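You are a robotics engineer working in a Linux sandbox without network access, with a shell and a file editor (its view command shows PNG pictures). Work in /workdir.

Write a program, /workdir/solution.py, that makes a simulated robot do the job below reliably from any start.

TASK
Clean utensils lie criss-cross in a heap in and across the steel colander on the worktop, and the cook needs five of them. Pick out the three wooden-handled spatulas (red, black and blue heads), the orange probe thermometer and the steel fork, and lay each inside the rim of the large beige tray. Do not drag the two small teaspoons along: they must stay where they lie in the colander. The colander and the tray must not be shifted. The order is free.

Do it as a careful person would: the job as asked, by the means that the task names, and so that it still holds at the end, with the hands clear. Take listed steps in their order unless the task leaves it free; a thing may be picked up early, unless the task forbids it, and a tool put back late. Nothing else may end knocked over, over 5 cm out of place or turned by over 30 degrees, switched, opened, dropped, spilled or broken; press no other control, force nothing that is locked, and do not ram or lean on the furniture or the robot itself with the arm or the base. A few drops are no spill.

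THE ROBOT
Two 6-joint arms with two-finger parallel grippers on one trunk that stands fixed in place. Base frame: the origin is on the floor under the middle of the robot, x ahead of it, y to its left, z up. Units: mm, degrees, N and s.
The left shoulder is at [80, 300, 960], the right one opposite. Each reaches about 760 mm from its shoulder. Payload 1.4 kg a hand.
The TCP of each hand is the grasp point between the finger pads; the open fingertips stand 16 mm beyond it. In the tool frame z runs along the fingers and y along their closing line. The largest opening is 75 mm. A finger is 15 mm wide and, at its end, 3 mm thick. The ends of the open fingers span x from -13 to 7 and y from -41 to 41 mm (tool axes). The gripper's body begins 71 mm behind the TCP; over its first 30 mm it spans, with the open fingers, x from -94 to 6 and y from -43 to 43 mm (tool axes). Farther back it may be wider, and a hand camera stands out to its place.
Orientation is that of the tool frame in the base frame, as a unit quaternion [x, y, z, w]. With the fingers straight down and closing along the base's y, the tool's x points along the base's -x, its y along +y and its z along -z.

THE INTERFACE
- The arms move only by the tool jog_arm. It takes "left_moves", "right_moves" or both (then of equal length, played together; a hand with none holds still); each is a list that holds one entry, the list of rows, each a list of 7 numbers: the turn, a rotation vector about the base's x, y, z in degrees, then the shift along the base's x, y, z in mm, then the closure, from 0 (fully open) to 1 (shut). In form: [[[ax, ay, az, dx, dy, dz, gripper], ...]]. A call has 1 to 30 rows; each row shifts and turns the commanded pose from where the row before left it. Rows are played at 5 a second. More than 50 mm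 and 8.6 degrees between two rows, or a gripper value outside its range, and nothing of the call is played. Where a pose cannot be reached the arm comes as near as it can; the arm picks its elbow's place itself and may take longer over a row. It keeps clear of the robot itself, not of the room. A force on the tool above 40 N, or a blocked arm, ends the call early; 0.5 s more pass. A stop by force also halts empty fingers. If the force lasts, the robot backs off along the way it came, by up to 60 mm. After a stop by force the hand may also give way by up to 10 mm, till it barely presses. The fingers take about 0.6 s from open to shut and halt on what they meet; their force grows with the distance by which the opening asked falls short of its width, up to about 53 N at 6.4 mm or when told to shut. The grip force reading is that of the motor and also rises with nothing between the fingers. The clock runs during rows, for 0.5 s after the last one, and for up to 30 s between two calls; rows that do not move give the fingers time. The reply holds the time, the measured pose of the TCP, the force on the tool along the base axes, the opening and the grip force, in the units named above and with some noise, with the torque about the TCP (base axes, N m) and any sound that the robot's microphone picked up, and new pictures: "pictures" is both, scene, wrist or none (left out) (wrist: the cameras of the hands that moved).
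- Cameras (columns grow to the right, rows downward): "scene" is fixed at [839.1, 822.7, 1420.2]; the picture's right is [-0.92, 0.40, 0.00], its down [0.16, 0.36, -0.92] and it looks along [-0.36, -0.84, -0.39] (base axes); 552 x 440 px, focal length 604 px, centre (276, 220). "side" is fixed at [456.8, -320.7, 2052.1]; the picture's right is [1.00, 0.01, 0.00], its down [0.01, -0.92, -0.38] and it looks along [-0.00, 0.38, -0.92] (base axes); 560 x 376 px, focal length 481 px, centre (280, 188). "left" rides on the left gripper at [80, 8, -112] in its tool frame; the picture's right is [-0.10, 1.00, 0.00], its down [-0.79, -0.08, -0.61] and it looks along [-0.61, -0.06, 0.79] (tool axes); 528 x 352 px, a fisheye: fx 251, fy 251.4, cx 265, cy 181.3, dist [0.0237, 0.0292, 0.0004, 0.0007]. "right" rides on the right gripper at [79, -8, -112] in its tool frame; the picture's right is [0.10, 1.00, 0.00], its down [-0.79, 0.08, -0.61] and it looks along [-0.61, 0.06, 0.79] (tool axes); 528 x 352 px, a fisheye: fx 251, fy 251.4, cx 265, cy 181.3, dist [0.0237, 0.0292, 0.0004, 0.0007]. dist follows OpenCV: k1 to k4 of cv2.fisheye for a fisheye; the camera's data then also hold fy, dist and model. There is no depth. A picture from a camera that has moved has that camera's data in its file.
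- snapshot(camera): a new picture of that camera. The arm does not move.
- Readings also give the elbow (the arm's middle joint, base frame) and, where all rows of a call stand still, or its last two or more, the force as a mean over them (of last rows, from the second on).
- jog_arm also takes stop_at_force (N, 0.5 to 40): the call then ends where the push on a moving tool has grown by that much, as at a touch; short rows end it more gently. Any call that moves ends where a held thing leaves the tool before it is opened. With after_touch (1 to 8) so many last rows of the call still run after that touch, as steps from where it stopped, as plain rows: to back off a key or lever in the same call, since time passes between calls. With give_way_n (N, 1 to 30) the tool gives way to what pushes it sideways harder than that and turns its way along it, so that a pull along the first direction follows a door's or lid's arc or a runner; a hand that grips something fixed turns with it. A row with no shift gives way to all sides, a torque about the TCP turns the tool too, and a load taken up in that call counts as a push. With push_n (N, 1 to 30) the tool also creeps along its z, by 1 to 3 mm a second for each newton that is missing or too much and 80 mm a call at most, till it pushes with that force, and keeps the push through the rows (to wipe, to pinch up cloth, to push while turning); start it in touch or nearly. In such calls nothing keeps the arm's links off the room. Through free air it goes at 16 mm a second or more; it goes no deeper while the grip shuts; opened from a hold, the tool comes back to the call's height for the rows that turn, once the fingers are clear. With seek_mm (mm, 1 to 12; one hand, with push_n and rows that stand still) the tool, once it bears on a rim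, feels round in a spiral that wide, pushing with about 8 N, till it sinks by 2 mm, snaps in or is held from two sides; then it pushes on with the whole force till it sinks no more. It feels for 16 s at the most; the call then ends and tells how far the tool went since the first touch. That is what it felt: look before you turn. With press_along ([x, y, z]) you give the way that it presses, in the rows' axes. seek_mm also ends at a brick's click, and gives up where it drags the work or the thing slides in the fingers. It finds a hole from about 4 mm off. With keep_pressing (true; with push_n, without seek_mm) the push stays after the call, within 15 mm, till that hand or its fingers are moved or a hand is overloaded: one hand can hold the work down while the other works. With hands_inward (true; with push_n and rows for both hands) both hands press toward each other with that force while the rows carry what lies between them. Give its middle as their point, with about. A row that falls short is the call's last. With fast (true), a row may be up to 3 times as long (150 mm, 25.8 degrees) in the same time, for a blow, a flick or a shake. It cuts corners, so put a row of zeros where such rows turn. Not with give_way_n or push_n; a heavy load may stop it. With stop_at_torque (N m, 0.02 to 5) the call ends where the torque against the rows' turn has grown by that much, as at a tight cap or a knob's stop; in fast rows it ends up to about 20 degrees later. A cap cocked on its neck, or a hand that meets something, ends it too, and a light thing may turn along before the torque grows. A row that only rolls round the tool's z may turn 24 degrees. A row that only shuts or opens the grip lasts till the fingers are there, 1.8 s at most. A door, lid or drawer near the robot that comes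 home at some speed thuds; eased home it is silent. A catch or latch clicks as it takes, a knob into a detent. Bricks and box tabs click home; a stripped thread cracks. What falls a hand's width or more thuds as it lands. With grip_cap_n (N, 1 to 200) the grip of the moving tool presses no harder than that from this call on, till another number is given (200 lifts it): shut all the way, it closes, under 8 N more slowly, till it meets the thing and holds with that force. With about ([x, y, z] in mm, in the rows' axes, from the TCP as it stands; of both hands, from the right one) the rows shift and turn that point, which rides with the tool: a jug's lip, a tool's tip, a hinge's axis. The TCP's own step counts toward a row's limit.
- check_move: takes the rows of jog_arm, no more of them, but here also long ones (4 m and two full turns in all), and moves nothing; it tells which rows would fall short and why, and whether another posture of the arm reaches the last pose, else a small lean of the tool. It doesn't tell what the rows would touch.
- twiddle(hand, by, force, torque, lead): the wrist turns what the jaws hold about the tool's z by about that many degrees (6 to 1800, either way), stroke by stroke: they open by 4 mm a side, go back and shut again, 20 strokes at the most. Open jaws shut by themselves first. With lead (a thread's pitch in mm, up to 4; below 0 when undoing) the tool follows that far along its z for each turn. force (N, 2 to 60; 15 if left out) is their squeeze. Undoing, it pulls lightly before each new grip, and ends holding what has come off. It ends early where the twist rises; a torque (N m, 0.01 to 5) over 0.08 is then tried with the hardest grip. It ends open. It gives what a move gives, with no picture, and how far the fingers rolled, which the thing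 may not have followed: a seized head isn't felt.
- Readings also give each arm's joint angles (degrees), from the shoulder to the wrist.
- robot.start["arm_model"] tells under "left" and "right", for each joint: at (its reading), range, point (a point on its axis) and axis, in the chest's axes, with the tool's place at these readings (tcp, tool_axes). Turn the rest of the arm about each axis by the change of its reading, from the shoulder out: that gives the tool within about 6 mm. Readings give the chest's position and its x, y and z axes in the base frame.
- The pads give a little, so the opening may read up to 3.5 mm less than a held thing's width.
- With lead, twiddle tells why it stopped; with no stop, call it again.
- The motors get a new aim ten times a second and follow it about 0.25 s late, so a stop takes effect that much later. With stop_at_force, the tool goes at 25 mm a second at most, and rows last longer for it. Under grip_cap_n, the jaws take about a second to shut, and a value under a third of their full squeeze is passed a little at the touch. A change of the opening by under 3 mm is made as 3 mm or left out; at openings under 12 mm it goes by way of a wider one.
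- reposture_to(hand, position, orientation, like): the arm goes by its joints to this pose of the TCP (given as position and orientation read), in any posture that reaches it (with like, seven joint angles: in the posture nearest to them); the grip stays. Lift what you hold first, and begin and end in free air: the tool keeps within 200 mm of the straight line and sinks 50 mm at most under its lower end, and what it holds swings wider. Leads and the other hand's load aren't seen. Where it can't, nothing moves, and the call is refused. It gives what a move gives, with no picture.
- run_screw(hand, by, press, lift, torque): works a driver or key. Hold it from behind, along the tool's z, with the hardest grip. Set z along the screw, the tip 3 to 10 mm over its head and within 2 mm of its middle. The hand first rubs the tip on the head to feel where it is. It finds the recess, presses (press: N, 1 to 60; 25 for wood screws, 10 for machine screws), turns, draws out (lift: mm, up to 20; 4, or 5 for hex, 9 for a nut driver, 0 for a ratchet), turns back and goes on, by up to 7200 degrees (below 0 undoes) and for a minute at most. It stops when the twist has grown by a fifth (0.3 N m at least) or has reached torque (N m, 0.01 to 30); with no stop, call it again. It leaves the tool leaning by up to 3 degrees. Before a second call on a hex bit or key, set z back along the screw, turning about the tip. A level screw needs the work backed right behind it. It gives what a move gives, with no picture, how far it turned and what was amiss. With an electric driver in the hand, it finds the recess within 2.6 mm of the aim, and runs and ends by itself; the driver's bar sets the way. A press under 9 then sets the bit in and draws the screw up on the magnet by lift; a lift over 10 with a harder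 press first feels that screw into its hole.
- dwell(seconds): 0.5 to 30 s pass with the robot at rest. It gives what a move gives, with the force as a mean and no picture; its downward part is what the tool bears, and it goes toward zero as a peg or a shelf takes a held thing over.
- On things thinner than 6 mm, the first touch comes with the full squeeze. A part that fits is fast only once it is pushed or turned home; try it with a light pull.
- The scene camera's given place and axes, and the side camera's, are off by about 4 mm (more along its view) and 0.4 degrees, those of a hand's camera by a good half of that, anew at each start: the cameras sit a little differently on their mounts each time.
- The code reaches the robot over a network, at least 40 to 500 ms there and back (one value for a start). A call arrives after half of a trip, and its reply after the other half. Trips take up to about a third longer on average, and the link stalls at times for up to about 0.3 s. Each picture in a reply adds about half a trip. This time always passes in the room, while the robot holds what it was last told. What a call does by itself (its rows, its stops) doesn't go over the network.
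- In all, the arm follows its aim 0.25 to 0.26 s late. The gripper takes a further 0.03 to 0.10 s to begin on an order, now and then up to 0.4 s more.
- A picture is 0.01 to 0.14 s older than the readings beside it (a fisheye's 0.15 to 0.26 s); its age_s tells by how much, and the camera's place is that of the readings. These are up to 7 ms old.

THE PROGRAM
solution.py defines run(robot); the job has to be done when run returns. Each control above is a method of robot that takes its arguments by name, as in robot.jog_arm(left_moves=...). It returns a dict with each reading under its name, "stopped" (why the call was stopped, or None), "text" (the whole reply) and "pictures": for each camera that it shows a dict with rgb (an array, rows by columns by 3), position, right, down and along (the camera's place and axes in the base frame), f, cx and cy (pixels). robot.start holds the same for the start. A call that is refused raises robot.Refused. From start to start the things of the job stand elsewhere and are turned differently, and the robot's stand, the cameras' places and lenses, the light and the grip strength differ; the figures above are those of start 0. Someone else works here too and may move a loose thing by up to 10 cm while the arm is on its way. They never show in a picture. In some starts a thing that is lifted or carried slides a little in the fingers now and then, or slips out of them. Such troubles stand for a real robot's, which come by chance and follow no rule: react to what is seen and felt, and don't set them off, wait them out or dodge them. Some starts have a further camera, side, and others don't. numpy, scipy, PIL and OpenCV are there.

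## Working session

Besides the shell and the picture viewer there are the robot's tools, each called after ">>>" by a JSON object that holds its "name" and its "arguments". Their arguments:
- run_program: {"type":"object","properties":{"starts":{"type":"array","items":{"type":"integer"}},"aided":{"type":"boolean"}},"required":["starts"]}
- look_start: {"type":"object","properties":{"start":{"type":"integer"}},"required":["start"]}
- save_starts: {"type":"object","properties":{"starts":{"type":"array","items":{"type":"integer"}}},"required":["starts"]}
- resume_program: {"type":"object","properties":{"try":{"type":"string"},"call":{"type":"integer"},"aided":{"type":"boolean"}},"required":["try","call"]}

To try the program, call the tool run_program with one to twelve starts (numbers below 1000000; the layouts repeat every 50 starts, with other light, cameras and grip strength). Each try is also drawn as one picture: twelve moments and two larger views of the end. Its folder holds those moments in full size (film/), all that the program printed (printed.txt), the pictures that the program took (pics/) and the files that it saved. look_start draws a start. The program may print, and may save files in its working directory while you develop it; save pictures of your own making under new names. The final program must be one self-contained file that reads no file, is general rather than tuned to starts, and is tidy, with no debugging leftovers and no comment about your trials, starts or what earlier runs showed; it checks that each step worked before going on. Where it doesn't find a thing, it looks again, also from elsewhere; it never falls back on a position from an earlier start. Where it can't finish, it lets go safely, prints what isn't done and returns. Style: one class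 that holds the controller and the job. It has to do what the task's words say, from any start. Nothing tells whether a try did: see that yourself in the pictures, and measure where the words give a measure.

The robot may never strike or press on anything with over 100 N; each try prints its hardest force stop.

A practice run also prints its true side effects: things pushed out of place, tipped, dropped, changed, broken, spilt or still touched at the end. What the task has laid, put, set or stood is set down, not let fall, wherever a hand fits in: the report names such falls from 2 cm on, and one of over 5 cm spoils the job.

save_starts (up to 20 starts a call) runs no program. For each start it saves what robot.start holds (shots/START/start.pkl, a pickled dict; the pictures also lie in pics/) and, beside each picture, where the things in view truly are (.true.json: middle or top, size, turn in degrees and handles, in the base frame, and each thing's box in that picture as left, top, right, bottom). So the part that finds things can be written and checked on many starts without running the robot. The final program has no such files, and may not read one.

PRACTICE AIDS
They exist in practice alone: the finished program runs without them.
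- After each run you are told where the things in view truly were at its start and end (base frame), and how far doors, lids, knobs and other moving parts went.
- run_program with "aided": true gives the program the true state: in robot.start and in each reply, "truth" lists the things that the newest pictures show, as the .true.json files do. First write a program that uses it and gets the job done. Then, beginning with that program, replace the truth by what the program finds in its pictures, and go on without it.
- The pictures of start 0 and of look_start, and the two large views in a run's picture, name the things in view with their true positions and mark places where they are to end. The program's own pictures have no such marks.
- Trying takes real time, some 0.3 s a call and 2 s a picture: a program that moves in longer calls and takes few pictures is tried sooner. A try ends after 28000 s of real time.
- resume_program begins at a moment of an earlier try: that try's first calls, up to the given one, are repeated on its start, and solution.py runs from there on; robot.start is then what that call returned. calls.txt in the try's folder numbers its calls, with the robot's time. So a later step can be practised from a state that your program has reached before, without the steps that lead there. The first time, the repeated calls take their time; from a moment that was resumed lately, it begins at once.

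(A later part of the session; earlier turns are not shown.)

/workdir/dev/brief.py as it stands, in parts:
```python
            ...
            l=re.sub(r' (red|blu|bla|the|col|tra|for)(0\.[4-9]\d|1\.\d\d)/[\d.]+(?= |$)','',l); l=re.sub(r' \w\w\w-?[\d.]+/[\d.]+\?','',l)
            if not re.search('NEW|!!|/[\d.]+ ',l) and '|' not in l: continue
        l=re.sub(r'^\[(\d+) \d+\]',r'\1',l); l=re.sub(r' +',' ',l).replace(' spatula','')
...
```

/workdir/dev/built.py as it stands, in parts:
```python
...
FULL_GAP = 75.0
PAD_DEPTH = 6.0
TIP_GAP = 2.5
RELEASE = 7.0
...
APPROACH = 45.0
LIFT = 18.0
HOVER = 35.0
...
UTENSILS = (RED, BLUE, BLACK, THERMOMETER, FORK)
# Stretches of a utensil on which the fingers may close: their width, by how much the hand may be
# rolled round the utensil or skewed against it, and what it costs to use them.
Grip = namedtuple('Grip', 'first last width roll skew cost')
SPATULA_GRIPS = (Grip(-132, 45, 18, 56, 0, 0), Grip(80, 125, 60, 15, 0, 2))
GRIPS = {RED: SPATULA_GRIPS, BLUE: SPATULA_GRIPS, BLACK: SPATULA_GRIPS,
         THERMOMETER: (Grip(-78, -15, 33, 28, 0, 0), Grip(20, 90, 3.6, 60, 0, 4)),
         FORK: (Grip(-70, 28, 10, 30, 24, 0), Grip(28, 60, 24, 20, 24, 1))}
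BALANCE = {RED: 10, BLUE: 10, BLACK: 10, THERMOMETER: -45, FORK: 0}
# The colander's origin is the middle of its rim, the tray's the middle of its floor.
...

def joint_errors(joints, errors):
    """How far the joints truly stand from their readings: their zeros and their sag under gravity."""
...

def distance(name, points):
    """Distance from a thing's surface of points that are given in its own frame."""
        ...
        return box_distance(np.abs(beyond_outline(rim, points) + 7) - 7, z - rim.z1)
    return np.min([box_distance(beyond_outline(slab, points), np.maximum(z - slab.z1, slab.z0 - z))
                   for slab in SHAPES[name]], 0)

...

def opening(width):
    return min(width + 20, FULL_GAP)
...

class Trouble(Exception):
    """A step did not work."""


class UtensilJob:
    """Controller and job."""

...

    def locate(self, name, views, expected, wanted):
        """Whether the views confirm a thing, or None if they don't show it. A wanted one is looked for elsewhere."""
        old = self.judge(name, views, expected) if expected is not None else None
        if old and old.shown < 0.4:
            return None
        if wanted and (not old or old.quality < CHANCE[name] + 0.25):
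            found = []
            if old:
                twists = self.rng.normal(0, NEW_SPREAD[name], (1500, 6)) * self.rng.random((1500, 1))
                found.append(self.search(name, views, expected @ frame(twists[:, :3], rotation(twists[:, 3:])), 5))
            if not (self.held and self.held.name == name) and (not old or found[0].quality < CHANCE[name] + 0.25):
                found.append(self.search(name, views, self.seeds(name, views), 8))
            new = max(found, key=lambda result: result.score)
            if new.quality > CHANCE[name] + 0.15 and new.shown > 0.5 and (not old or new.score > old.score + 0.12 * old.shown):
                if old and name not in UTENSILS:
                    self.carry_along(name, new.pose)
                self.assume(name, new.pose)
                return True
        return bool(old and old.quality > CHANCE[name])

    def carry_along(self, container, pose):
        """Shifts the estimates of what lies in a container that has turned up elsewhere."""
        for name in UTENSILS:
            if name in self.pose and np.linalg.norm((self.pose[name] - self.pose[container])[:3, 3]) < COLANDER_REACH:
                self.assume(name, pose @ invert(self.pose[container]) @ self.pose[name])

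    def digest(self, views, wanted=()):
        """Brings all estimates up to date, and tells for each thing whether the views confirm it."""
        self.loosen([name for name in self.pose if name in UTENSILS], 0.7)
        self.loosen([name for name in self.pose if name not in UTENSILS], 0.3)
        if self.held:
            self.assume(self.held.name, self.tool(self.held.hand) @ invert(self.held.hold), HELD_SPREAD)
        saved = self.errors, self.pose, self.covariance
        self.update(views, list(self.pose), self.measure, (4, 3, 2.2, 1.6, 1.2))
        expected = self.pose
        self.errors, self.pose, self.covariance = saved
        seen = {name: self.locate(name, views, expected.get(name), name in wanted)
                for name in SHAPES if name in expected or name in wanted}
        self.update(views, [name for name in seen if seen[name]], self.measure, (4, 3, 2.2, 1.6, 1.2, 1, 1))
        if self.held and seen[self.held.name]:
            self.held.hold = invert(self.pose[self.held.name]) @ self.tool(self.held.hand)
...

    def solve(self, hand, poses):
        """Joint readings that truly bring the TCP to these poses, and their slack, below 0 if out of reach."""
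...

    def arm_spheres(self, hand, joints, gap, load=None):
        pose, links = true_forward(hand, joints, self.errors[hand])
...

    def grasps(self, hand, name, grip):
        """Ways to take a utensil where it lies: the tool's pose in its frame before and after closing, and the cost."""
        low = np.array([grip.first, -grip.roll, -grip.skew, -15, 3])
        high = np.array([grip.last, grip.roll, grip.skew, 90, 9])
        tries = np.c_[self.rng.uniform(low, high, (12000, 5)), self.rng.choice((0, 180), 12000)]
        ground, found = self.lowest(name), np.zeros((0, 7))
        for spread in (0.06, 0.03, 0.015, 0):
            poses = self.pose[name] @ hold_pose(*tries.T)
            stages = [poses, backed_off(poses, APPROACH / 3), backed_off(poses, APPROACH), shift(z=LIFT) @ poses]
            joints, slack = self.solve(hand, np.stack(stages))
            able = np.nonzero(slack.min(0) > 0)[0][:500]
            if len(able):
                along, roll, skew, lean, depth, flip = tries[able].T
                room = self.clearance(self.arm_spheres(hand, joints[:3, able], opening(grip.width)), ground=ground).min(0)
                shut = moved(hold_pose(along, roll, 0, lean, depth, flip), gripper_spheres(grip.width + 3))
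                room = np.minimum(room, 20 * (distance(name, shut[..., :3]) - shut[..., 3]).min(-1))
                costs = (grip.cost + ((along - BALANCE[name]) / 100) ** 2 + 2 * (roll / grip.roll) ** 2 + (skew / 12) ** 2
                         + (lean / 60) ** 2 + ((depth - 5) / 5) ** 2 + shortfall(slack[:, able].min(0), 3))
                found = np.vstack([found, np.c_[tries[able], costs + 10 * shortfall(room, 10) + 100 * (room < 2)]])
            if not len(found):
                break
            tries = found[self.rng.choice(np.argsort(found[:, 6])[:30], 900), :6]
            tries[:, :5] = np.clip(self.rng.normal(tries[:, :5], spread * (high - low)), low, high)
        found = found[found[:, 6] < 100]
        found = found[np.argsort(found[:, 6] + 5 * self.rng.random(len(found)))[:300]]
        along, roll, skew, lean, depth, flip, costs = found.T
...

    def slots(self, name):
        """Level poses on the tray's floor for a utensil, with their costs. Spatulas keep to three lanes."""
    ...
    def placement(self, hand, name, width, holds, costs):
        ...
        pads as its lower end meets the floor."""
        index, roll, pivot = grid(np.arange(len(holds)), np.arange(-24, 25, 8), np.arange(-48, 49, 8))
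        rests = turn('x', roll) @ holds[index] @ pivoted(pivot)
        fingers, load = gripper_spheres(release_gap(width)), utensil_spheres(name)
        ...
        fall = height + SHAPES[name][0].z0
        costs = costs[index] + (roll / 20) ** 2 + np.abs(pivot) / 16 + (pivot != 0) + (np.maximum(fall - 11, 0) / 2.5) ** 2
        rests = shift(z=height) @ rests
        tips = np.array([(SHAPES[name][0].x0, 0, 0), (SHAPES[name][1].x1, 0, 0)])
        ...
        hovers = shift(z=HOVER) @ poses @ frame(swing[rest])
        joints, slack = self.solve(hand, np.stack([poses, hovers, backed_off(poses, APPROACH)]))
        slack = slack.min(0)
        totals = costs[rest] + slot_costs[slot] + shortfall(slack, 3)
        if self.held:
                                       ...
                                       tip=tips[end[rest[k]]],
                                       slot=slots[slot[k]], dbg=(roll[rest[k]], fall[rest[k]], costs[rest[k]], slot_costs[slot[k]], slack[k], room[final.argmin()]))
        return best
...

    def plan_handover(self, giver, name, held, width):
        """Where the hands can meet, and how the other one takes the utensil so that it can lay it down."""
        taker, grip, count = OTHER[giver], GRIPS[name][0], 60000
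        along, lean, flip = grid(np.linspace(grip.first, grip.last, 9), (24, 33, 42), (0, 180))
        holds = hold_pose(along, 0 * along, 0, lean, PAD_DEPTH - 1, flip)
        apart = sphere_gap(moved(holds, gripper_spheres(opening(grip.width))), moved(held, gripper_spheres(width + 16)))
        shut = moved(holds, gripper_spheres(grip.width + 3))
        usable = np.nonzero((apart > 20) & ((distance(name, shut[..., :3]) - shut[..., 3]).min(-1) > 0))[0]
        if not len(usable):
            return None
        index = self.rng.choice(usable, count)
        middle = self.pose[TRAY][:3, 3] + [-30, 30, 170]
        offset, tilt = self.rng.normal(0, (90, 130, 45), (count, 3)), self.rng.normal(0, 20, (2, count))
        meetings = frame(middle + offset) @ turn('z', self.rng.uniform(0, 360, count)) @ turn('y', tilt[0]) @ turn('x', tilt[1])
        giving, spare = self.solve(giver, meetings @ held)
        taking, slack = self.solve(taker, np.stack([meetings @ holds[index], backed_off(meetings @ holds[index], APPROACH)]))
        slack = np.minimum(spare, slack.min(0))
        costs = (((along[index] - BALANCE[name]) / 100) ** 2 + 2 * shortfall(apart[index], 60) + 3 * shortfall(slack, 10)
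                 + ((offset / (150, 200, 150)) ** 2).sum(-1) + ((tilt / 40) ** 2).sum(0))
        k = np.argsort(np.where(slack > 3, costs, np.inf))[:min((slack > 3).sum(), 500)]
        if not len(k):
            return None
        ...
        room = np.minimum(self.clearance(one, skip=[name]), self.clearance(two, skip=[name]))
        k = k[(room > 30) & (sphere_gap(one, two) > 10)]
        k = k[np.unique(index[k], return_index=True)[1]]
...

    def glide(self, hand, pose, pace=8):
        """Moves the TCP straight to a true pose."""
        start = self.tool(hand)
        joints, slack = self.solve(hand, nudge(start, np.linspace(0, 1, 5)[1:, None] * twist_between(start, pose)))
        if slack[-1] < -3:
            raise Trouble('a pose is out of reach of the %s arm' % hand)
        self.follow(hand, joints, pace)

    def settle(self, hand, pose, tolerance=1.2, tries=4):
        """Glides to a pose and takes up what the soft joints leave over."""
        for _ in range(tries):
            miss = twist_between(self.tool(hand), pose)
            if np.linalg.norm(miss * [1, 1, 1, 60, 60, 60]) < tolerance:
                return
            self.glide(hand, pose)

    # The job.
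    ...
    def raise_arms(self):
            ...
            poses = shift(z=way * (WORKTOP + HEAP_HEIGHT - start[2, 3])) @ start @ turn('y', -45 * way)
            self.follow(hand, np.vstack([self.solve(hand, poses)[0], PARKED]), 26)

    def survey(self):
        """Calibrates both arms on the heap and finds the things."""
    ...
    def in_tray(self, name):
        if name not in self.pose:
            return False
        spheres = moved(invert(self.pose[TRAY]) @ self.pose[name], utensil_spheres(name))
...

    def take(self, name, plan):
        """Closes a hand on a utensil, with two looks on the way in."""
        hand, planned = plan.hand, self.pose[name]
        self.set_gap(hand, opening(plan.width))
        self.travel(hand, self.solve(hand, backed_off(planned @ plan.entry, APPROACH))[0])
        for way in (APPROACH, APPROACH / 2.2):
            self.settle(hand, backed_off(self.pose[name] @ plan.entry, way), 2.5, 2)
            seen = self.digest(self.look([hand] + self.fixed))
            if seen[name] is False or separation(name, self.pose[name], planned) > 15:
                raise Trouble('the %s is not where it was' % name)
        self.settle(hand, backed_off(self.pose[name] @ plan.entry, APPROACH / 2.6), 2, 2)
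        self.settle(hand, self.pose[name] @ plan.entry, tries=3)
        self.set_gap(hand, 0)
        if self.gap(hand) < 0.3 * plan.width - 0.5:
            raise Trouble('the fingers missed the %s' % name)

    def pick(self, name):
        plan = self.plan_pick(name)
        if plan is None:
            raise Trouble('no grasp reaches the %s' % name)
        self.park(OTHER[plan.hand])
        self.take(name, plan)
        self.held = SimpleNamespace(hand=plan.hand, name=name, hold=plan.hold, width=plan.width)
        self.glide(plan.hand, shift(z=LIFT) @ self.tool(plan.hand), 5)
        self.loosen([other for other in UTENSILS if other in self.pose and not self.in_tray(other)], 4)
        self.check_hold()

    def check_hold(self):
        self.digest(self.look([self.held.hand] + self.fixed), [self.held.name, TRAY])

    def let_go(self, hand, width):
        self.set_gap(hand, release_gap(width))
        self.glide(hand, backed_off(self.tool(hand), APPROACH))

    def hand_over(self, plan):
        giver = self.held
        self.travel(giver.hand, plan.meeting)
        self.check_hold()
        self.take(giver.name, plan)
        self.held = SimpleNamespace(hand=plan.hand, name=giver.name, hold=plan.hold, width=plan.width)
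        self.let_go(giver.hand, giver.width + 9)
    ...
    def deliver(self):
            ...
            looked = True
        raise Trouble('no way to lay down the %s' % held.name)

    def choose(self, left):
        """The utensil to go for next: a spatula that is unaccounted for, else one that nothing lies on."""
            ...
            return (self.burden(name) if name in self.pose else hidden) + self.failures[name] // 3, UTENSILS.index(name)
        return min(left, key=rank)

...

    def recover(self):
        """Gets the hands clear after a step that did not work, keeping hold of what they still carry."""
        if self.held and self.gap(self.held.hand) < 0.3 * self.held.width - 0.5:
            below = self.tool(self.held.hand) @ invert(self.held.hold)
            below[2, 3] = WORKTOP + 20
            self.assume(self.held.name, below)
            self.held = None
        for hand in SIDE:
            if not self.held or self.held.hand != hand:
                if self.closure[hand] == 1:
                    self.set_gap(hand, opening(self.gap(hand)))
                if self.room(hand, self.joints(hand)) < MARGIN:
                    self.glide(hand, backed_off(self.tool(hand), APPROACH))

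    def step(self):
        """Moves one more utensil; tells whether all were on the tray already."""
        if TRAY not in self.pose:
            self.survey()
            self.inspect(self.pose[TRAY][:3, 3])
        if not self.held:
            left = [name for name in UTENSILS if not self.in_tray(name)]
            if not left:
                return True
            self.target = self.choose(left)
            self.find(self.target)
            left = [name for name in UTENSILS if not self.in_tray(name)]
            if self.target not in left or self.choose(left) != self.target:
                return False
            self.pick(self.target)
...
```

View /workdir/dev/v.png

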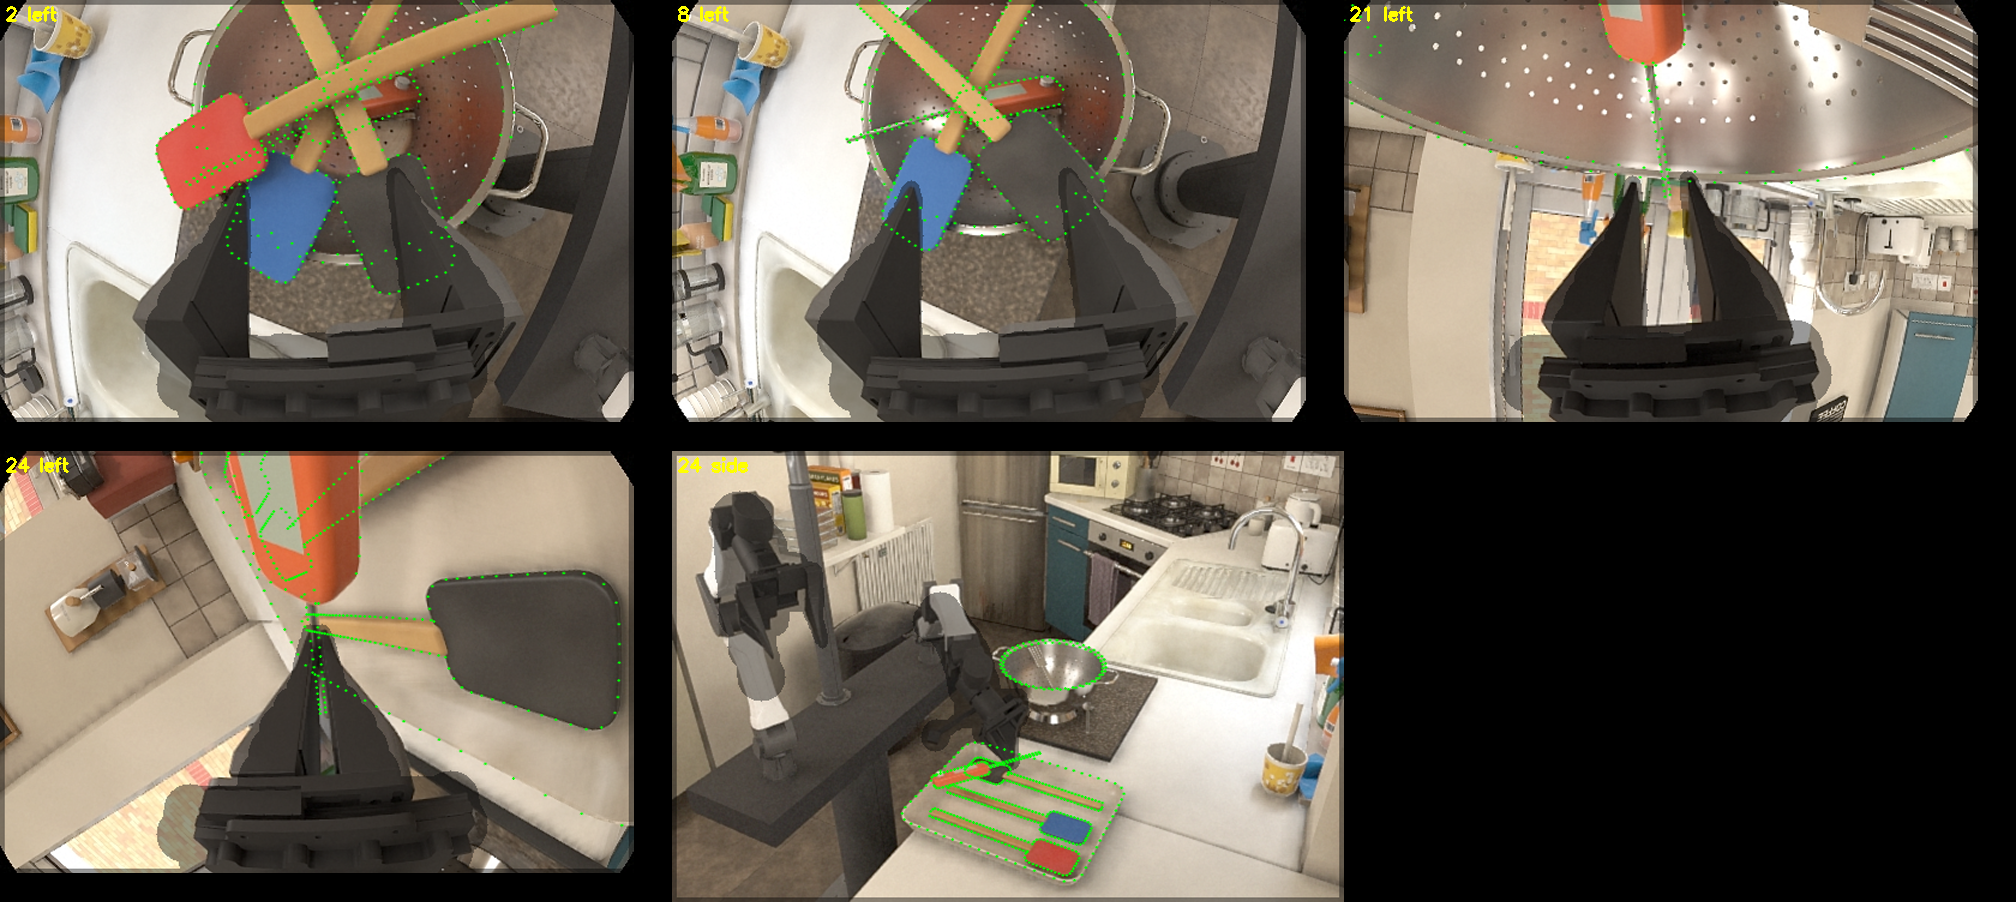

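```bash
cd /workdir/dev; cp -r src src_008; python - <<'E'
from ed import *
sub('brief.py',("re.search('NEW","re.search(r'NEW"))
sub('a',("LIFT = 18.0","LIFT = 26.0\nSPARE_REACH = 5.0"),
("""# Stretches of a utensil on which the fingers may close: their width, by how much the hand may be
# rolled round the utensil or skewed against it, and what it costs to use them.
Grip = namedtuple('Grip', 'first last width roll skew cost')
SPATULA_GRIPS = (Grip(-132, 45, 18, 56, 0, 0), Grip(80, 125, 60, 15, 0, 2))
GRIPS = {RED: SPATULA_GRIPS, BLUE: SPATULA_GRIPS, BLACK: SPATULA_GRIPS,
         THERMOMETER: (Grip(-78, -15, 33, 28, 0, 0), Grip(20, 90, 3.6, 60, 0, 4)),
         FORK: (Grip(-70, 28, 10, 30, 24, 0), Grip(28, 60, 24, 20, 24, 1))}
""","""# Stretches of a utensil on which the fingers may close: their slab and width, by how much the hand may
# be rolled round the utensil or skewed against it, and what it costs to use them.
Grip = namedtuple('Grip', 'slab first last width roll skew cost')
SPATULA_GRIPS = (Grip(0, -132, 45, 18, 45, 0, 0), Grip(1, 80, 125, 60, 15, 0, 2))
GRIPS = {RED: SPATULA_GRIPS, BLUE: SPATULA_GRIPS, BLACK: SPATULA_GRIPS,
         THERMOMETER: (Grip(0, -78, -15, 33, 30, 0, 0), Grip(1, 15, 90, 3.6, 70, 0, 3)),
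         FORK: (Grip(0, -70, 28, 10, 32, 12, 0), Grip(1, 30, 70, 24, 24, 12, 1))}
"""),
("""def opening(width):""",'''def hold_costs(name, grip, along, roll, skew, lean, depth, flip):
    """How insecure holds are: off balance, askew, barely on the pads or touching the utensil's other part."""
    slab, other = SHAPES[name][grip.slab], SHAPES[name][1 - grip.slab]
    holds = hold_pose(along, roll, 0, lean, depth, flip)
    x, y = grid(np.linspace(slab.x0, slab.x1, 60), (-slab.half, slab.half))
    edges = apply(invert(holds), np.c_[x, y, 0 * x])
    overlap = np.minimum(PAD_HALF - np.abs(edges[..., 0] + PAD_HALF - PAD_EDGE), FINGERTIP - edges[..., 2])
    overlap = overlap.reshape(-1, 60, 2).max(1).min(1)
    fingers = moved(holds, gripper_spheres(grip.width))
    free = (slab_distance(other, fingers[..., :3]) - fingers[..., 3]).min(-1)
    slant = np.degrees(np.arctan2(np.abs(np.tan(np.radians(skew))), np.abs(np.cos(np.radians(lean)))))
    return (grip.cost + ((along - BALANCE[name]) / 100) ** 2 + 1.5 * (roll / grip.roll) ** 2 + 3 * (roll / grip.roll) ** 8
            + (slant / 12) ** 2 + (lean / 60) ** 2 + ((depth - 5) / 5) ** 2 + 20 * shortfall(overlap, 8)
            + 10 * shortfall(free, 4) * (other.half > slab.half) + 100 * ((overlap < 3) | (slant > 28)))


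def opening(width):'''),
("PAD_DEPTH = 6.0","PAD_DEPTH, PAD_EDGE, PAD_HALF, FINGERTIP = 6.0, 5.0, 9.0, 16.0"),
('''def distance(name, points):''','''def slab_distance(slab, points):
    return box_distance(beyond_outline(slab, points), np.maximum(points[..., 2] - slab.z1, slab.z0 - points[..., 2]))


def distance(name, points):'''),
("""    return np.min([box_distance(beyond_outline(slab, points), np.maximum(z - slab.z1, slab.z0 - z))
                   for slab in SHAPES[name]], 0)""","""    return np.min([slab_distance(slab, points) for slab in SHAPES[name]], 0)"""),
('''def joint_errors(''','''def roll_of(holds):
    """By how much a hand is rolled round the utensil that it holds, from -90 to 90."""
    return (np.degrees(np.arctan2(holds[..., 2, 1], holds[..., 1, 1])) + 90) % 180 - 90


def joint_errors('''))
between('d','    def solve(','    def arm_spheres','''    def readings_for(self, hand, poses):
        """Joint readings that truly bring the TCP to these poses, and the reach to spare."""
        errors = self.errors[hand]
        joints, reach = inverse(hand, invert(root_error(hand, errors)) @ poses @ frame(-errors[15:18]))
        return joints - joint_errors(joints - errors[:6], errors), reach

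    def solve(self, hand, poses):
        """Joint readings for these poses, and their slack, below 0 if out of reach."""
        joints, reach = self.readings_for(hand, poses)
        free = np.minimum(joints - JOINT_LIMITS[:, 0], JOINT_LIMITS[:, 1] - joints).min(-1)
        return joints, np.minimum(free - 2, reach / 2 - 1.5)

    def eased(self, hand, poses):
        """These poses, with the fingers tipped outward by the few degrees that a stretched arm may need."""
        joints, reach = self.readings_for(hand, poses)
        across = arm_plane(-SIDE[hand] * np.radians(joints[..., 0]))[1]
        tip = np.clip(SPARE_REACH - reach, 0, 25)[..., None] / (WRIST + WRIST_TO_TCP[2])
        return nudge(poses, np.concatenate([0 * across, -tip * across], -1))

''')
between('d','    def grasps(','    def slots','''    def grasps(self, hand, name, grip):
        """Ways to take a utensil where it lies: the tool's pose in its frame before and after closing, and the cost."""
        low = np.array([grip.first, -grip.roll, -grip.skew, -30, -1])
        high = np.array([grip.last, grip.roll, grip.skew, 90, 9])
        tries = np.c_[self.rng.uniform(low, high, (15000, 5)), self.rng.choice((0, 180), 15000)]
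        ground, found = self.lowest(name), np.zeros((0, 8))
        for spread in (0.08, 0.05, 0.03, 0.02, 0.01, 0):
            tries = tries[self.solve(hand, self.pose[name] @ hold_pose(*tries.T))[1] > 0][:700]
            if len(tries):
                poses = self.pose[name] @ hold_pose(*tries.T)
                stages = self.eased(hand, np.stack([backed_off(poses, APPROACH / 3), backed_off(poses, APPROACH), shift(z=LIFT) @ poses]))
                joints, slack = self.solve(hand, np.concatenate([poses[None], stages]))
                room = self.clearance(self.arm_spheres(hand, joints[:3], opening(grip.width)), ground=ground).min(0)
                costs = hold_costs(name, grip, *tries.T) + 12 * shortfall(room, 9) + shortfall(slack[0], 3)
                found = np.vstack([found, np.c_[tries, costs + 100 * (slack.min(0) < 0), room]])
            if not len(found):
                break
            tries = found[self.rng.choice(np.argsort(found[:, 6])[:30], 900), :6]
            tries[:, :5] = np.clip(self.rng.normal(tries[:, :5], spread * (high - low)), low, high)
        found = found[(found[:, 6] < 100) & (found[:, 7] > 0)]
        found = found[np.argsort(found[:, 6] + 5 * self.rng.random(len(found)))[:300]]
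        along, roll, skew, lean, depth, flip, costs, _ = found.T
        return hold_pose(along, roll, skew, lean, depth, flip), hold_pose(along, roll, 0, lean, depth, flip), costs

''')
sub('d',("""        index, roll, pivot = grid(np.arange(len(holds)), np.arange(-24, 25, 8), np.arange(-48, 49, 8))
""","""        index, bank, pivot = grid(np.arange(len(holds)), np.arange(-28, 29, 7), np.arange(-48, 49, 8))
        roll = bank - roll_of(holds)[index]
"""),
("""        costs = costs[index] + (roll / 20) ** 2 + np.abs(pivot) / 16 + (pivot != 0) + (np.maximum(fall - 11, 0) / 2.5) ** 2
""","""        costs = (costs[index] + (bank / 22) ** 2 + np.minimum((roll / 20) ** 2, 8) + np.abs(pivot) / 16 + (pivot != 0)
                 + np.minimum((np.maximum(fall - 11, 0) / 2.5) ** 2, fall / 2))
"""),
("self.solve(hand, np.stack([poses, hovers, backed_off(poses, APPROACH)]))\n        slack = slack.min(0)\n        totals = costs[rest] + slot_costs[slot] + shortfall(slack, 3)",
 "self.solve(hand, np.stack([poses, hovers, backed_off(poses, APPROACH)]))\n        slack = slack.min(0)\n        totals = costs[rest] + slot_costs[slot] + 2 * shortfall(slack, 7)"),
("dbg=(roll[rest[k]],","dbg=(bank[rest[k]], roll[rest[k]],"))
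between('d','    def plan_handover(','        middle = self.pose[TRAY]','''    def plan_handover(self, giver, name, held, width):
        """Where the hands can meet, and how the other one takes the utensil so that it can lay it down."""
        plans = []
        for grip in GRIPS[name]:
            if not plans or plans[0].cost > HANDOVER_COST + grip.cost + 2:
                plans += filter(None, [self.plan_meeting(giver, name, held, width, grip)])
        return min(plans, key=lambda plan: plan.cost, default=None)

    def plan_meeting(self, giver, name, held, width, grip):
        taker, count = OTHER[giver], 60000
        along, roll, lean, flip = grid(np.linspace(grip.first, grip.last, 9), (-20, 0, 20), np.arange(-20, 71, 10), (0, 180))
        holds = hold_pose(along, roll, 0, lean, PAD_DEPTH - 1, flip)
        giving = moved(held, gripper_spheres(width + 16))
        apart = np.min([sphere_gap(moved(backed_off(holds, way), gripper_spheres(opening(grip.width))), giving) for way in (0, APPROACH)], 0)
        insecure = hold_costs(name, grip, along, roll, 0, lean, PAD_DEPTH - 1, flip) + 4 * shortfall(apart, 50)
        appeal = insecure + ((lean - 33) / 15) ** 2 + 100 * (apart < 10)
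        if appeal.min() > 50:
            return None
        index = self.rng.choice(len(holds), count, p=softmin(appeal, 2.0))
''')
sub('d',("""        costs = (((along[index] - BALANCE[name]) / 100) ** 2 + 2 * shortfall(apart[index], 60) + 3 * shortfall(slack, 10)
                 + ((offset / (150, 200, 150)) ** 2).sum(-1) + ((tilt / 40) ** 2).sum(0))
        k = np.argsort(np.where(slack > 3, costs, np.inf))[:min((slack > 3).sum(), 500)]
""","""        costs = insecure[index] + 6 * shortfall(slack, 12) + ((offset / (150, 200, 150)) ** 2).sum(-1) + ((tilt / 40) ** 2).sum(0)
        k = np.argsort(np.where(slack > 3, costs, np.inf))[:min((slack > 3).sum(), 1000)]
"""),
("        giving = moved(held, gripper_spheres(width + 16))\n","        fingers = moved(held, gripper_spheres(width + 16))\n"),
("gripper_spheres(opening(grip.width))), giving)","gripper_spheres(opening(grip.width))), fingers)"),
("(sphere_gap(one, two) > 10)","(sphere_gap(one, two) > 8)"))
between('e','    def glide(',None,'''    def glide(self, hand, pose, pace=8):
        """Moves the TCP straight to a true pose, or as near as the joints allow."""
        start = self.tool(hand)
        poses = self.eased(hand, nudge(start, np.linspace(0, 1, 5)[1:, None] * twist_between(start, pose)))
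        self.follow(hand, np.clip(self.solve(hand, poses)[0], *JOINT_LIMITS.T), pace)

    def settle(self, hand, pose, tolerance=1.2, tries=4):
        """Glides to a pose, takes up what the soft joints leave over, and tells by how much it is missed."""
        pose = self.eased(hand, pose)
        while True:
            miss = np.linalg.norm(twist_between(self.tool(hand), pose) * [1, 1, 1, 60, 60, 60])
            if miss < tolerance or not tries:
                return miss
            self.glide(hand, pose)
            tries -= 1
''')
sub('devtail.py',("n=s.ncall; super().settle(hand,pose,*a,**k); m=twist_between(s.tool(hand),pose); s.L('  settle',s.ncall-n,m[:3],np.degrees(m[3:]),'F',s.state[hand+'_contact_force'])",
"n=s.ncall; r=super().settle(hand,pose,*a,**k); m=twist_between(s.tool(hand),s.eased(hand,pose)); s.L('  settle',s.ncall-n,m[:3],np.degrees(m[3:]),'F',s.state[hand+'_contact_force']); return r"))
E
cat tplan.py; cat > tg.py <<'E'
from lib import *
class R: pass
def hd(h):
    z=h[:3,2]; return 'u%.0f l%.0f r%.0f s%.0f'%(h[0,3]+PAD_DEPTH*z[0],np.degrees(np.arcsin(z[0])),roll_of(h),np.degrees(np.arcsin(h[0,1])))
def one(s):
    st,o=truth.start(s); r=R(); r.start=st; j=UtensilJob(r); P=world(o)
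    if FORK not in P: P[FORK]=frame(P[COLANDER][:3,3]+[-20,13,-54])@turn('z',142.)@turn('y',-29.)
    j.pose={n:P[n] for n in (FORK,COLANDER,TRAY)}; out='%d %s'%(s,P[COLANDER][:2,3].round())
    for hand in SIDE:
        for g in GRIPS[FORK]:
            e,h,c=j.grasps(hand,FORK,g)
            if len(c):
                k=c.argmin(); q,sl=j.solve(hand,P[FORK]@e[k])
                out+=' | %s%d c%.1f %s room%.1f sl%.1f'%(hand[0],g.width,c[k],hd(e[k]),j.clearance(j.arm_spheres(hand,q,opening(g.width))),sl)
    return out
if __name__=='__main__':
    for s in map(int,sys.argv[1:]): print(one(s),flush=True)
E
time python tg.py 0 4 11 19 20 36 39 44 8 14 12
```

```text
import sys,time,pickle; sys.path.insert(0,'/workdir/dev')
import truth
src=open('src/a_geo.py').read()+'\nclass Job:\n    def __init__(s): pass\n'+open('src/d_plan.py').read()
exec(src)
np.set_printoptions(precision=1,suppress=True,linewidth=200)
N={'red':RED,'blue':BLUE,'black':BLACK,'thermometer':THERMOMETER,'fork':FORK,'colander':COLANDER,'tray':TRAY}
def world(o):
    P={N[k]:frame(p,R) for k,(p,R) in o.items()}
    P[COLANDER]=P[COLANDER]@shift(z=62)
    if TRAY in P: P[TRAY]=P[TRAY]@shift(z=-11)
    return P
def hd(h):
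    z=h[:3,2]; return 'u%.0f lean%.0f roll%.0f skew%.0f'%(h[0,3]+PAD_DEPTH*z[0],np.degrees(np.arcsin(z[0])),np.degrees(np.arcsin(h[2,1])),np.degrees(np.arcsin(h[0,1])))
if __name__=='__main__':
  for s in map(int,sys.argv[1:]):
    j=Job(); j.rng=np.random.default_rng(0); j.errors={h:np.zeros(24) for h in SIDE}; j.pose=world(truth.start(s)[1]); t=time.time()
    print('start',s,j.pose[COLANDER][:2,3],j.pose[TRAY][:2,3])
    for n in (RED,BLACK,BLUE,THERMOMETER,FORK):
        p=j.plan_pick(n)
        if not p: print('  ',n,'NONE'); j.pose.pop(n); continue
        txt='%s w%d c%.1f %s'%(p.hand[0],p.width,p.dbg,hd(p.entry))
        for k in range(3):
            d=j.placement(p.hand,n,p.width,p.hold[None],np.zeros(1))
            if d and d.cost<HANDOVER_COST+2: break
            h=j.plan_handover(p.hand,n,p.hold,p.width)
            if d and not(h and h.cost<d.cost): break
            if not h: break
            p=h; txt+=' => %s c%.1f %s %s'%(p.hand[0],p.cost,hd(p.hold),p.dbg[0].round())
        if not d: print('  ',n,txt,'NOPLACE'); j.pose.pop(n); continue
        sl=invert(j.pose[TRAY])@d.slot
        print('  ',n[:5],txt,'| c%.1f piv%d rho%d fall%.0f'%(d.cost,d.pivot,d.dbg[0],d.dbg[1]),sl[:3,3].round(),'%.0f'%np.degrees(np.arctan2(sl[1,0],sl[0,0])))
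        j.pose[n]=d.slot@shift(z=-SHAPES[n][0].z0)
  print('t',time.time()-t)
0 [643. 260.] | l10 c3.6 u11 l-52 r-27 s3 room8.3 sl2.5 | l24 c2.8 u42 l-68 r0 s1 room9.1 sl3.0
4 [658. 110.] | l10 c16.6 u10 l-75 r-1 s0 room1.2 sl2.5 | l24 c3.9 u39 l-71 r-0 s1 room7.1 sl2.0
11 [668. 210.] | l10 c10.1 u10 l-67 r-13 s4 room4.8 sl0.2 | l24 c4.4 u39 l-71 r1 s3 room8.0 sl2.1
19 [ 645. -140.] | r10 c7.1 u9 l-45 r-30 s9 room7.1 sl0.7 | r24 c18.7 u40 l-55 r-20 s11 room1.6 sl0.1
20 [636. 110.] | l10 c6.3 u10 l-66 r-5 s4 room5.3 sl0.2 | l24 c2.8 u47 l-67 r0 s-0 room8.8 sl3.3
36 [691. 210.] | l10 c24.0 u11 l-72 r-5 s8 room1.5 sl0.1 | l24 c9.5 u39 l-75 r1 s4 room4.8 sl0.3
39 [650. 160.] | l10 c7.1 u10 l-66 r-6 s5 room5.2 sl0.8 | l24 c2.9 u41 l-68 r-0 s1 room9.1 sl2.7
44 [645. 110.] | l10 c9.4 u11 l-67 r-9 s5 room5.8 sl0.1 | l24 c3.0 u41 l-69 r-0 s1 room8.9 sl2.7
8 [602. 110.] | l10 c2.9 u15 l-61 r-5 s3 room6.9 sl2.4 | l24 c2.4 u41 l-60 r-1 s0 room10.0 sl2.8
14 [617. 160.] | l10 c3.0 u11 l-53 r-23 s1 room7.8 sl1.1 | l24 c2.4 u41 l-62 r-0 s0 room10.0 sl2.7
12 [518. 160.] | l10 c0.8 u6 l-49 r-5 s-0 room9.9 sl14.7 | l24 c1.9 u40 l-50 r-0 s-0 room10.0 sl12.9
real	0m8.754s
user	0m7.858s
sys	0m0.903s
```

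```bash
cd /workdir/dev; python - <<'E'
from ed import *
import re,glob
sub('a',("TIP_GAP = 2.5","TIP_GAP, EMPTY_GAP = 2.5, 1.2"))
sub('bb',('''class Trouble(Exception):
    """A step did not work."""


''',''),('"""Controller and job."""','"""Controller and job. A step that does not work raises RuntimeError and is tried afresh."""'))
between('c','    def locate(',None,'''    def locate(self, name, views, expected, wanted):
        """Whether the views confirm a thing, or None if they don't show it. A wanted one is looked for elsewhere."""
        old = self.judge(name, views, expected[name]) if name in expected else None
        if old and old.shown < 0.4:
            return None
        if wanted and (not old or old.quality < CHANCE[name] + 0.25):
            found = []
            if old:
                twists = self.rng.normal(0, NEW_SPREAD[name], (1500, 6)) * self.rng.random((1500, 1))
                found.append(self.search(name, views, old.pose @ frame(twists[:, :3], rotation(twists[:, 3:])), 5))
            if not (self.held and self.held.name == name) and (not old or found[0].quality < CHANCE[name] + 0.25):
                found.append(self.search(name, views, self.seeds(name, views), 8))
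            new = max(found, key=lambda result: result.score)
            if new.quality > CHANCE[name] + 0.15 and new.shown > 0.5 and (not old or new.score > old.score + 0.12 * old.shown):
                if old and name not in UTENSILS:
                    self.carry_along(name, new.pose, expected)
                self.assume(name, new.pose)
                return True
        return bool(old and old.quality > CHANCE[name])

    def carry_along(self, container, pose, expected):
        """Shifts the estimates of what lies in a container that has turned up elsewhere."""
        for name in UTENSILS:
            if (name in self.pose and not (self.held and self.held.name == name)
                    and np.linalg.norm((self.pose[name] - self.pose[container])[:3, 3]) < COLANDER_REACH):
                expected[name] = pose @ invert(self.pose[container]) @ self.pose[name]
                self.assume(name, expected[name])

    def digest(self, views, wanted=()):
        """Brings all estimates up to date, and tells for each thing whether the views confirm it."""
        self.loosen([name for name in self.pose if name in UTENSILS], 0.7)
        self.loosen([name for name in self.pose if name not in UTENSILS], 0.3)
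        if self.held:
            self.assume(self.held.name, self.tool(self.held.hand) @ invert(self.held.hold), HELD_SPREAD)
        saved = self.errors, self.pose, self.covariance
        self.update(views, list(self.pose), self.measure, (4, 3, 2.2, 1.6, 1.2))
        expected = self.pose
        self.errors, self.pose, self.covariance = saved
        order = sorted(SHAPES, key=lambda name: name in UTENSILS or name not in expected)
        seen = {name: self.locate(name, views, expected, name in wanted) for name in order if name in expected or name in wanted}
        self.update(views, [name for name in seen if seen[name]], self.measure, (4, 3, 2.2, 1.6, 1.2, 1, 1))
        if self.held and seen[self.held.name]:
            self.held.hold = invert(self.pose[self.held.name]) @ self.tool(self.held.hand)
        return seen
''')
between('f','    def take(','    def lay(','''    def take(self, name, plan):
        """Closes a hand on a utensil, with two looks on the way in. The fork is too thin to show from there."""
        hand, planned = plan.hand, self.pose[name]
        self.set_gap(hand, opening(plan.width))
        self.travel(hand, self.solve(hand, self.eased(hand, backed_off(planned @ plan.entry, APPROACH)))[0])
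        for way in (APPROACH, APPROACH / 2.2):
            self.settle(hand, backed_off(self.pose[name] @ plan.entry, way), 2.5, 2)
            seen = self.digest(self.look([hand] + self.fixed))
            if seen[COLANDER if name == FORK else name] is False or separation(name, self.pose[name], planned) > 15:
                raise RuntimeError('the %s is not where it was' % name)
        self.settle(hand, backed_off(self.pose[name] @ plan.entry, APPROACH / 2.6), 2, 2)
        if self.settle(hand, self.pose[name] @ plan.entry, 1.5, 6) > 6:
            raise RuntimeError('the fingers did not get to the %s' % name)
        self.set_gap(hand, 0)
        if self.gap(hand) < EMPTY_GAP:
            raise RuntimeError('the fingers missed the %s' % name)
        self.held = SimpleNamespace(hand=hand, name=name, hold=plan.hold, width=plan.width)

    def pick(self, name):
        plan = self.plan_pick(name)
        if plan is None:
            raise RuntimeError('no grasp reaches the %s' % name)
        self.park(OTHER[plan.hand])
        self.take(name, plan)
        self.glide(plan.hand, shift(z=LIFT) @ self.tool(plan.hand), 5)
        self.loosen([other for other in UTENSILS if other in self.pose and not self.in_tray(other)], 4)
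        self.check_hold()

    def check_hold(self):
        """Finds out how the utensil sits in the fingers. A narrow gap means that it has rolled onto its edge."""
        held, gap = self.held, self.gap(self.held.hand)
        if gap < EMPTY_GAP:
            raise RuntimeError('the %s has slipped out' % held.name)
        if gap < min(2 * SHAPES[held.name][0].z1 + 3, 0.6 * held.width):
            held.hold = turn('x', np.copysign(90, roll_of(held.hold)) - roll_of(held.hold)) @ held.hold
        held.width = gap + 1
        self.digest(self.look([held.hand] + self.fixed), [held.name, TRAY])

    def let_go(self, hand, width):
        self.set_gap(hand, release_gap(width))
        self.glide(hand, backed_off(self.tool(hand), APPROACH))

    def hand_over(self, plan):
        giver = self.held
        self.travel(giver.hand, plan.meeting)
        self.check_hold()
        self.take(giver.name, plan)
        self.let_go(giver.hand, giver.width + 9)
        self.park(giver.hand)
        self.check_hold()

''')
sub('f',("        raise Trouble('no way to lay down the %s' % held.name)\n",'''        self.set_aside()

    def set_aside(self):
        """Puts the held utensil down as well as it goes, so that it can be taken anew."""
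        held = self.held
        self.travel(held.hand, self.refuge())
        self.held = None
        self.assume(held.name, self.tool(held.hand) @ invert(held.hold))
        self.let_go(held.hand, held.width)
'''))
between('f','    def recover(',None,'''    def recover(self):
        """Gets the hands clear after a step that did not work, keeping hold of what they still carry."""
        if self.held and self.gap(self.held.hand) < EMPTY_GAP:
            below = self.tool(self.held.hand) @ invert(self.held.hold)
            below[2, 3] = WORKTOP + 20
            self.assume(self.held.name, below)
            self.held = None
        for hand in SIDE:
            if not self.held or self.held.hand != hand:
                if self.closure[hand] == 1:
                    self.set_gap(hand, opening(self.gap(hand)))
                if self.room(hand, self.joints(hand)) < MARGIN - 5:
                    self.glide(hand, backed_off(self.tool(hand), APPROACH / 1.5))

    def left_over(self):
        return [name for name in UTENSILS if not self.in_tray(name)]

    def step(self):
        """Moves one more utensil, or looks over the tray once all seem to be there. Tells whether they are."""
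        if TRAY not in self.pose:
            self.survey()
            self.inspect(self.pose[TRAY][:3, 3])
        if not self.held:
            if not self.left_over():
                seen = self.inspect(self.pose[TRAY][:3, 3], 2, SHAPES)
                for name in UTENSILS:
                    if seen[name] is False:
                        self.find(name)
                return not self.left_over()
            self.target = self.choose()
            self.find(self.target)
            if self.in_tray(self.target) or self.choose() != self.target:
                return False
            self.pick(self.target)
        self.deliver()
        if not self.inspect(self.pose[TRAY][:3, 3], wanted=[self.target, TRAY])[self.target]:
            self.find(self.target)
        return False

    def withdraw(self):
        """Lets go of what is still held and parks both arms."""
        if self.held:
            self.set_aside()
        for hand in SIDE:
            self.park(hand)
        return True

    def persist(self, action, attempts):
        """Repeats an action till it reports success, getting the hands clear after each setback."""
        clear = True
        for _ in range(attempts):
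            try:
                if not clear:
                    clear = True
                    self.recover()
                if action():
                    return
            except (RuntimeError, self.robot.Refused) as setback:
                print('Setback:', setback)
                clear = False
                if self.target:
                    self.failures[self.target] += 1

    def work(self):
        self.persist(self.raise_arms, 3)
        self.persist(self.step, ATTEMPTS)
        self.persist(self.withdraw, 4)
        print('Not on the tray: ' + ', '.join(self.left_over()) if self.left_over() else 'All five utensils lie on the tray.')
''')
sub('f',("def choose(self, left):","def choose(self):"),("return min(left, key=rank)","return min(self.left_over(), key=rank)"),
("self.follow(hand, np.vstack([self.solve(hand, poses)[0], PARKED]), 26)\n","self.follow(hand, np.vstack([self.solve(hand, poses)[0], PARKED]), 26)\n        return True\n"),
("        if name not in self.pose:\n            return False","        if name not in self.pose or TRAY not in self.pose:\n            return False"))
s=open('src/d_plan.py').read()
s+='''
    def refuge(self):
        """Joint readings at which the held utensil comes lowest over the tray or, failing that, in the colander."""
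        hand, low, high = self.held.hand, JOINT_LIMITS[:, 0] + [4, 4, 28, 4, 4, 4], JOINT_LIMITS[:, 1] - 4
        floors = np.stack([self.pose[TRAY][:3, 3], self.pose[COLANDER][:3, 3] - [0, 0, BOWL_DEPTH]])
        tries = self.rng.uniform(low, high, (60000, 6))
        for spread in (16, 12, 8, 6, 4, 3, 2, 1, 0):
            ends = apply(self.tool(hand, tries) @ invert(self.held.hold), np.array([(-100.0, 0, 0), (100, 0, 0)]))
            offsets = ends[:, None] - floors[:, None]
            costs = (np.linalg.norm(offsets[..., :2].mean(-2), axis=-1) / 2 + np.abs(offsets[..., 2]).max(-1)).min(-1)
            best = np.argsort(costs + 100 * self.rng.random(len(costs)) * (len(costs) < 5000))[:500]
            costs = costs[best] + 6 * np.maximum(4 - self.room(hand, tries[best]), 0)
            best = tries[best[np.argsort(costs)[:20]]]
            tries = np.clip(np.vstack([best, self.rng.normal(best, spread / JOINT_WEIGHTS, (24, 20, 6)).reshape(-1, 6)]), low, high)
        return best[0]
'''
s=s.replace("best = np.argsort(costs + 100 * self.rng.random(len(costs)) * (len(costs) < 5000))[:500]","best = np.argsort(costs)[:500]")
open('src/d_plan.py','w').write(s)
for f in glob.glob('src/*.py'):
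    s=open(f).read(); open(f,'w').write(s.replace('raise Trouble(','raise RuntimeError('))
sub('devtail.py',("    def complain(s,t): s.L('TROUBLE',s.target,str(t)[:150])\n","""    def persist(s,action,n):
        def spy():
            try: return action()
            except Exception as t: s.L('TROUBLE',s.target,str(t)[:150]); raise
        super().persist(spy,n)
    def set_aside(s): s.L('SET ASIDE'); super().set_aside()
"""),("old=s.judge(name,views,expected) if expected is not None else None","old=s.judge(name,views,expected[name]) if name in expected else None"),
("j.raise_arms=lambda:None","j.raise_arms=lambda:True"))
E
cat > t40.py <<'E'
from show import *
from tg import hd
j,recs=load('008_start40')
def post(k):
    r=recs[k]; j.errors=recs[k+1]['errors']; j.pose=dict(r['after']); j.state=r['state']; j.held=r['held'] and SimpleNamespace(**r['held'])
post(20); print(j.pose[COLANDER][:3,3],j.pose[TRAY][:3,3])
for hand in SIDE:
    for g in GRIPS[THERMOMETER]:
        t=time.time(); e,h,c=j.grasps(hand,THERMOMETER,g); print(hand,g.width,len(c),len(c) and (c.min(),hd(e[c.argmin()])),time.time()-t)
for _ in range(2):
    t=time.time(); p=j.plan_pick(THERMOMETER); print(p.hand,p.cost,p.dbg,hd(p.hold),time.time()-t)
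post(23); h=j.held
t=time.time(); p=j.plan_handover(h.hand,h.name,h.hold,h.width); print(p and (p.cost,hd(p.hold),p.dbg),time.time()-t)
t=time.time(); p=j.placement(h.hand,h.name,h.width,h.hold[None],np.zeros(1)); print(p and (p.cost,p.pivot,p.dbg),time.time()-t)
t=time.time(); q=j.refuge(); P=invert(j.pose[TRAY])@j.tool(h.hand,q)@invert(h.hold); print(q,j.room(h.hand,q),P,time.time()-t)
E
python t40.py
```

```text
[ 527.58  113.16 1046.02] [ 604.05 -236.2   910.97]
left 33 0 0 0.5358521938323975
left 3.6 300 (np.float64(4.025664686211221), 'u15 l3 r-43 s0') 0.4809410572052002
right 33 0 0 0.4981265068054199
right 3.6 300 (np.float64(10.093745167127112), 'u65 l41 r-19 s0') 0.46022629737854004
right 10.366541914100761 10.044795393730658 u67 l42 r-14 s0 3.797868251800537
right 9.758470064249487 9.255985623701402 u65 l41 r-18 s0 3.729623317718506
(np.float64(23.553362922726862), 'u90 l0 r20 s0', (array([ 417.98, -149.14, 1060.85]), np.float64(14.561936894996862), np.float64(5.213768609389717))) 0.5701594352722168
None 0.10861873626708984
[ 37.54   1.   136.22   0.78 142.04 114.  ] 4.297052001953125 [[  -0.02   -0.93   -0.37 -173.93]
 [   1.     -0.02   -0.01  341.85]
 [   0.     -0.37    0.93   34.9 ]
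 [   0.      0.      0.      1.  ]] 0.41904735565185547
```

```bash
cd /workdir/dev; python - <<'E'
from ed import *
between('d','    def refuge(',None,'''    def refuge(self):
        """Joint readings at which the held utensil comes as near as it can to the tray's floor."""
        hand, low, high = self.held.hand, JOINT_LIMITS[:, 0] + [4, 4, 28, 4, 4, 4], JOINT_LIMITS[:, 1] - 4
        tries = self.rng.uniform(low, high, (60000, 6))
        for spread in (16, 12, 12, 8, 8, 6, 4, 3, 2, 1, 0):
            ends = apply(invert(self.pose[TRAY]) @ self.tool(hand, tries) @ invert(self.held.hold), np.array([(-100.0, 0, 0), (100, 0, 0)]))
            costs = np.maximum(np.linalg.norm(ends[..., :2].mean(-2), axis=-1), 40) + 2 * np.abs(ends[..., 2]).max(-1)
            best = np.argsort(costs)[:500]
            costs = costs[best] + 8 * np.maximum(4 - self.room(hand, tries[best]), 0)
            best = tries[best[np.argsort(costs)[:20]]]
            tries = np.clip(np.vstack([best, *self.rng.normal(best, spread / JOINT_WEIGHTS, (24, 20, 6))]), low, high)
        return best[0]
''')
E
cat >> t40.py <<'E'
post(20); P=j.pose[THERMOMETER]; print(invert(j.pose[COLANDER])@P)
for u in (-15,-30,-50):
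  for lean in (-30,0,20,40):
    for flip in (0,180):
        T=P@hold_pose(*np.array([u,0,0,lean,7,flip],float)); S=moved(T,gripper_spheres(53)); 
        print(u,lean,flip,'room %.0f'%j.clearance(S,ground=j.lowest(THERMOMETER)),[round(float(j.solve(h,T)[1])) for h in SIDE],end=' | ')
    print()
E
python t40.py | tail -22
```

```text
(np.float64(23.553362922726862), 'u90 l0 r20 s0', (array([ 417.98, -149.14, 1060.85]), np.float64(14.561936894996862), np.float64(5.213768609389717))) 0.5076165199279785
None 0.09821939468383789
[ 46.16  64.52  43.2   12.8  124.52  92.76] 4.1151275634765625 [[  0.51  -0.77  -0.37 -32.18]
 [  0.86   0.47   0.2   25.05]
 [  0.02  -0.42   0.91  31.37]
 [  0.     0.     0.     1.  ]] 0.4103708267211914
[[  0.74  -0.66  -0.09  32.87]
 [  0.47   0.62  -0.63  13.92]
 [  0.47   0.42   0.77 -38.43]
 [  0.     0.     0.     1.  ]]
-15 -30 0 room -11 [-82, -107] | -15 -30 180 room -32 [-32, -51] | 
-15 0 0 room -15 [-66, -46] | -15 0 180 room -17 [-46, -59] | 
-15 20 0 room -11 [-51, -1] | -15 20 180 room -7 [-63, -48] | 
-15 40 0 room -10 [-33, 39] | -15 40 180 room 10 [-76, -89] | 
-30 -30 0 room -11 [-77, -100] | -30 -30 180 room -31 [-34, -51] | 
-30 0 0 room -22 [-62, -39] | -30 0 180 room -15 [-44, -59] | 
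-30 20 0 room -9 [-48, 6] | -30 20 180 room -16 [-59, -48] | 
-30 40 0 room -13 [-33, 47] | -30 40 180 room 3 [-72, -81] | 
-50 -30 0 room -1 [-71, -90] | -50 -30 180 room -17 [-35, -52] | 
-50 0 0 room -21 [-57, -29] | -50 0 180 room -30 [-40, -58] | 
-50 20 0 room -10 [-45, 16] | -50 20 180 room -11 [-55, -48] | 
-50 40 0 room -28 [-37, 56] | -50 40 180 room -6 [-66, -71] | 
```

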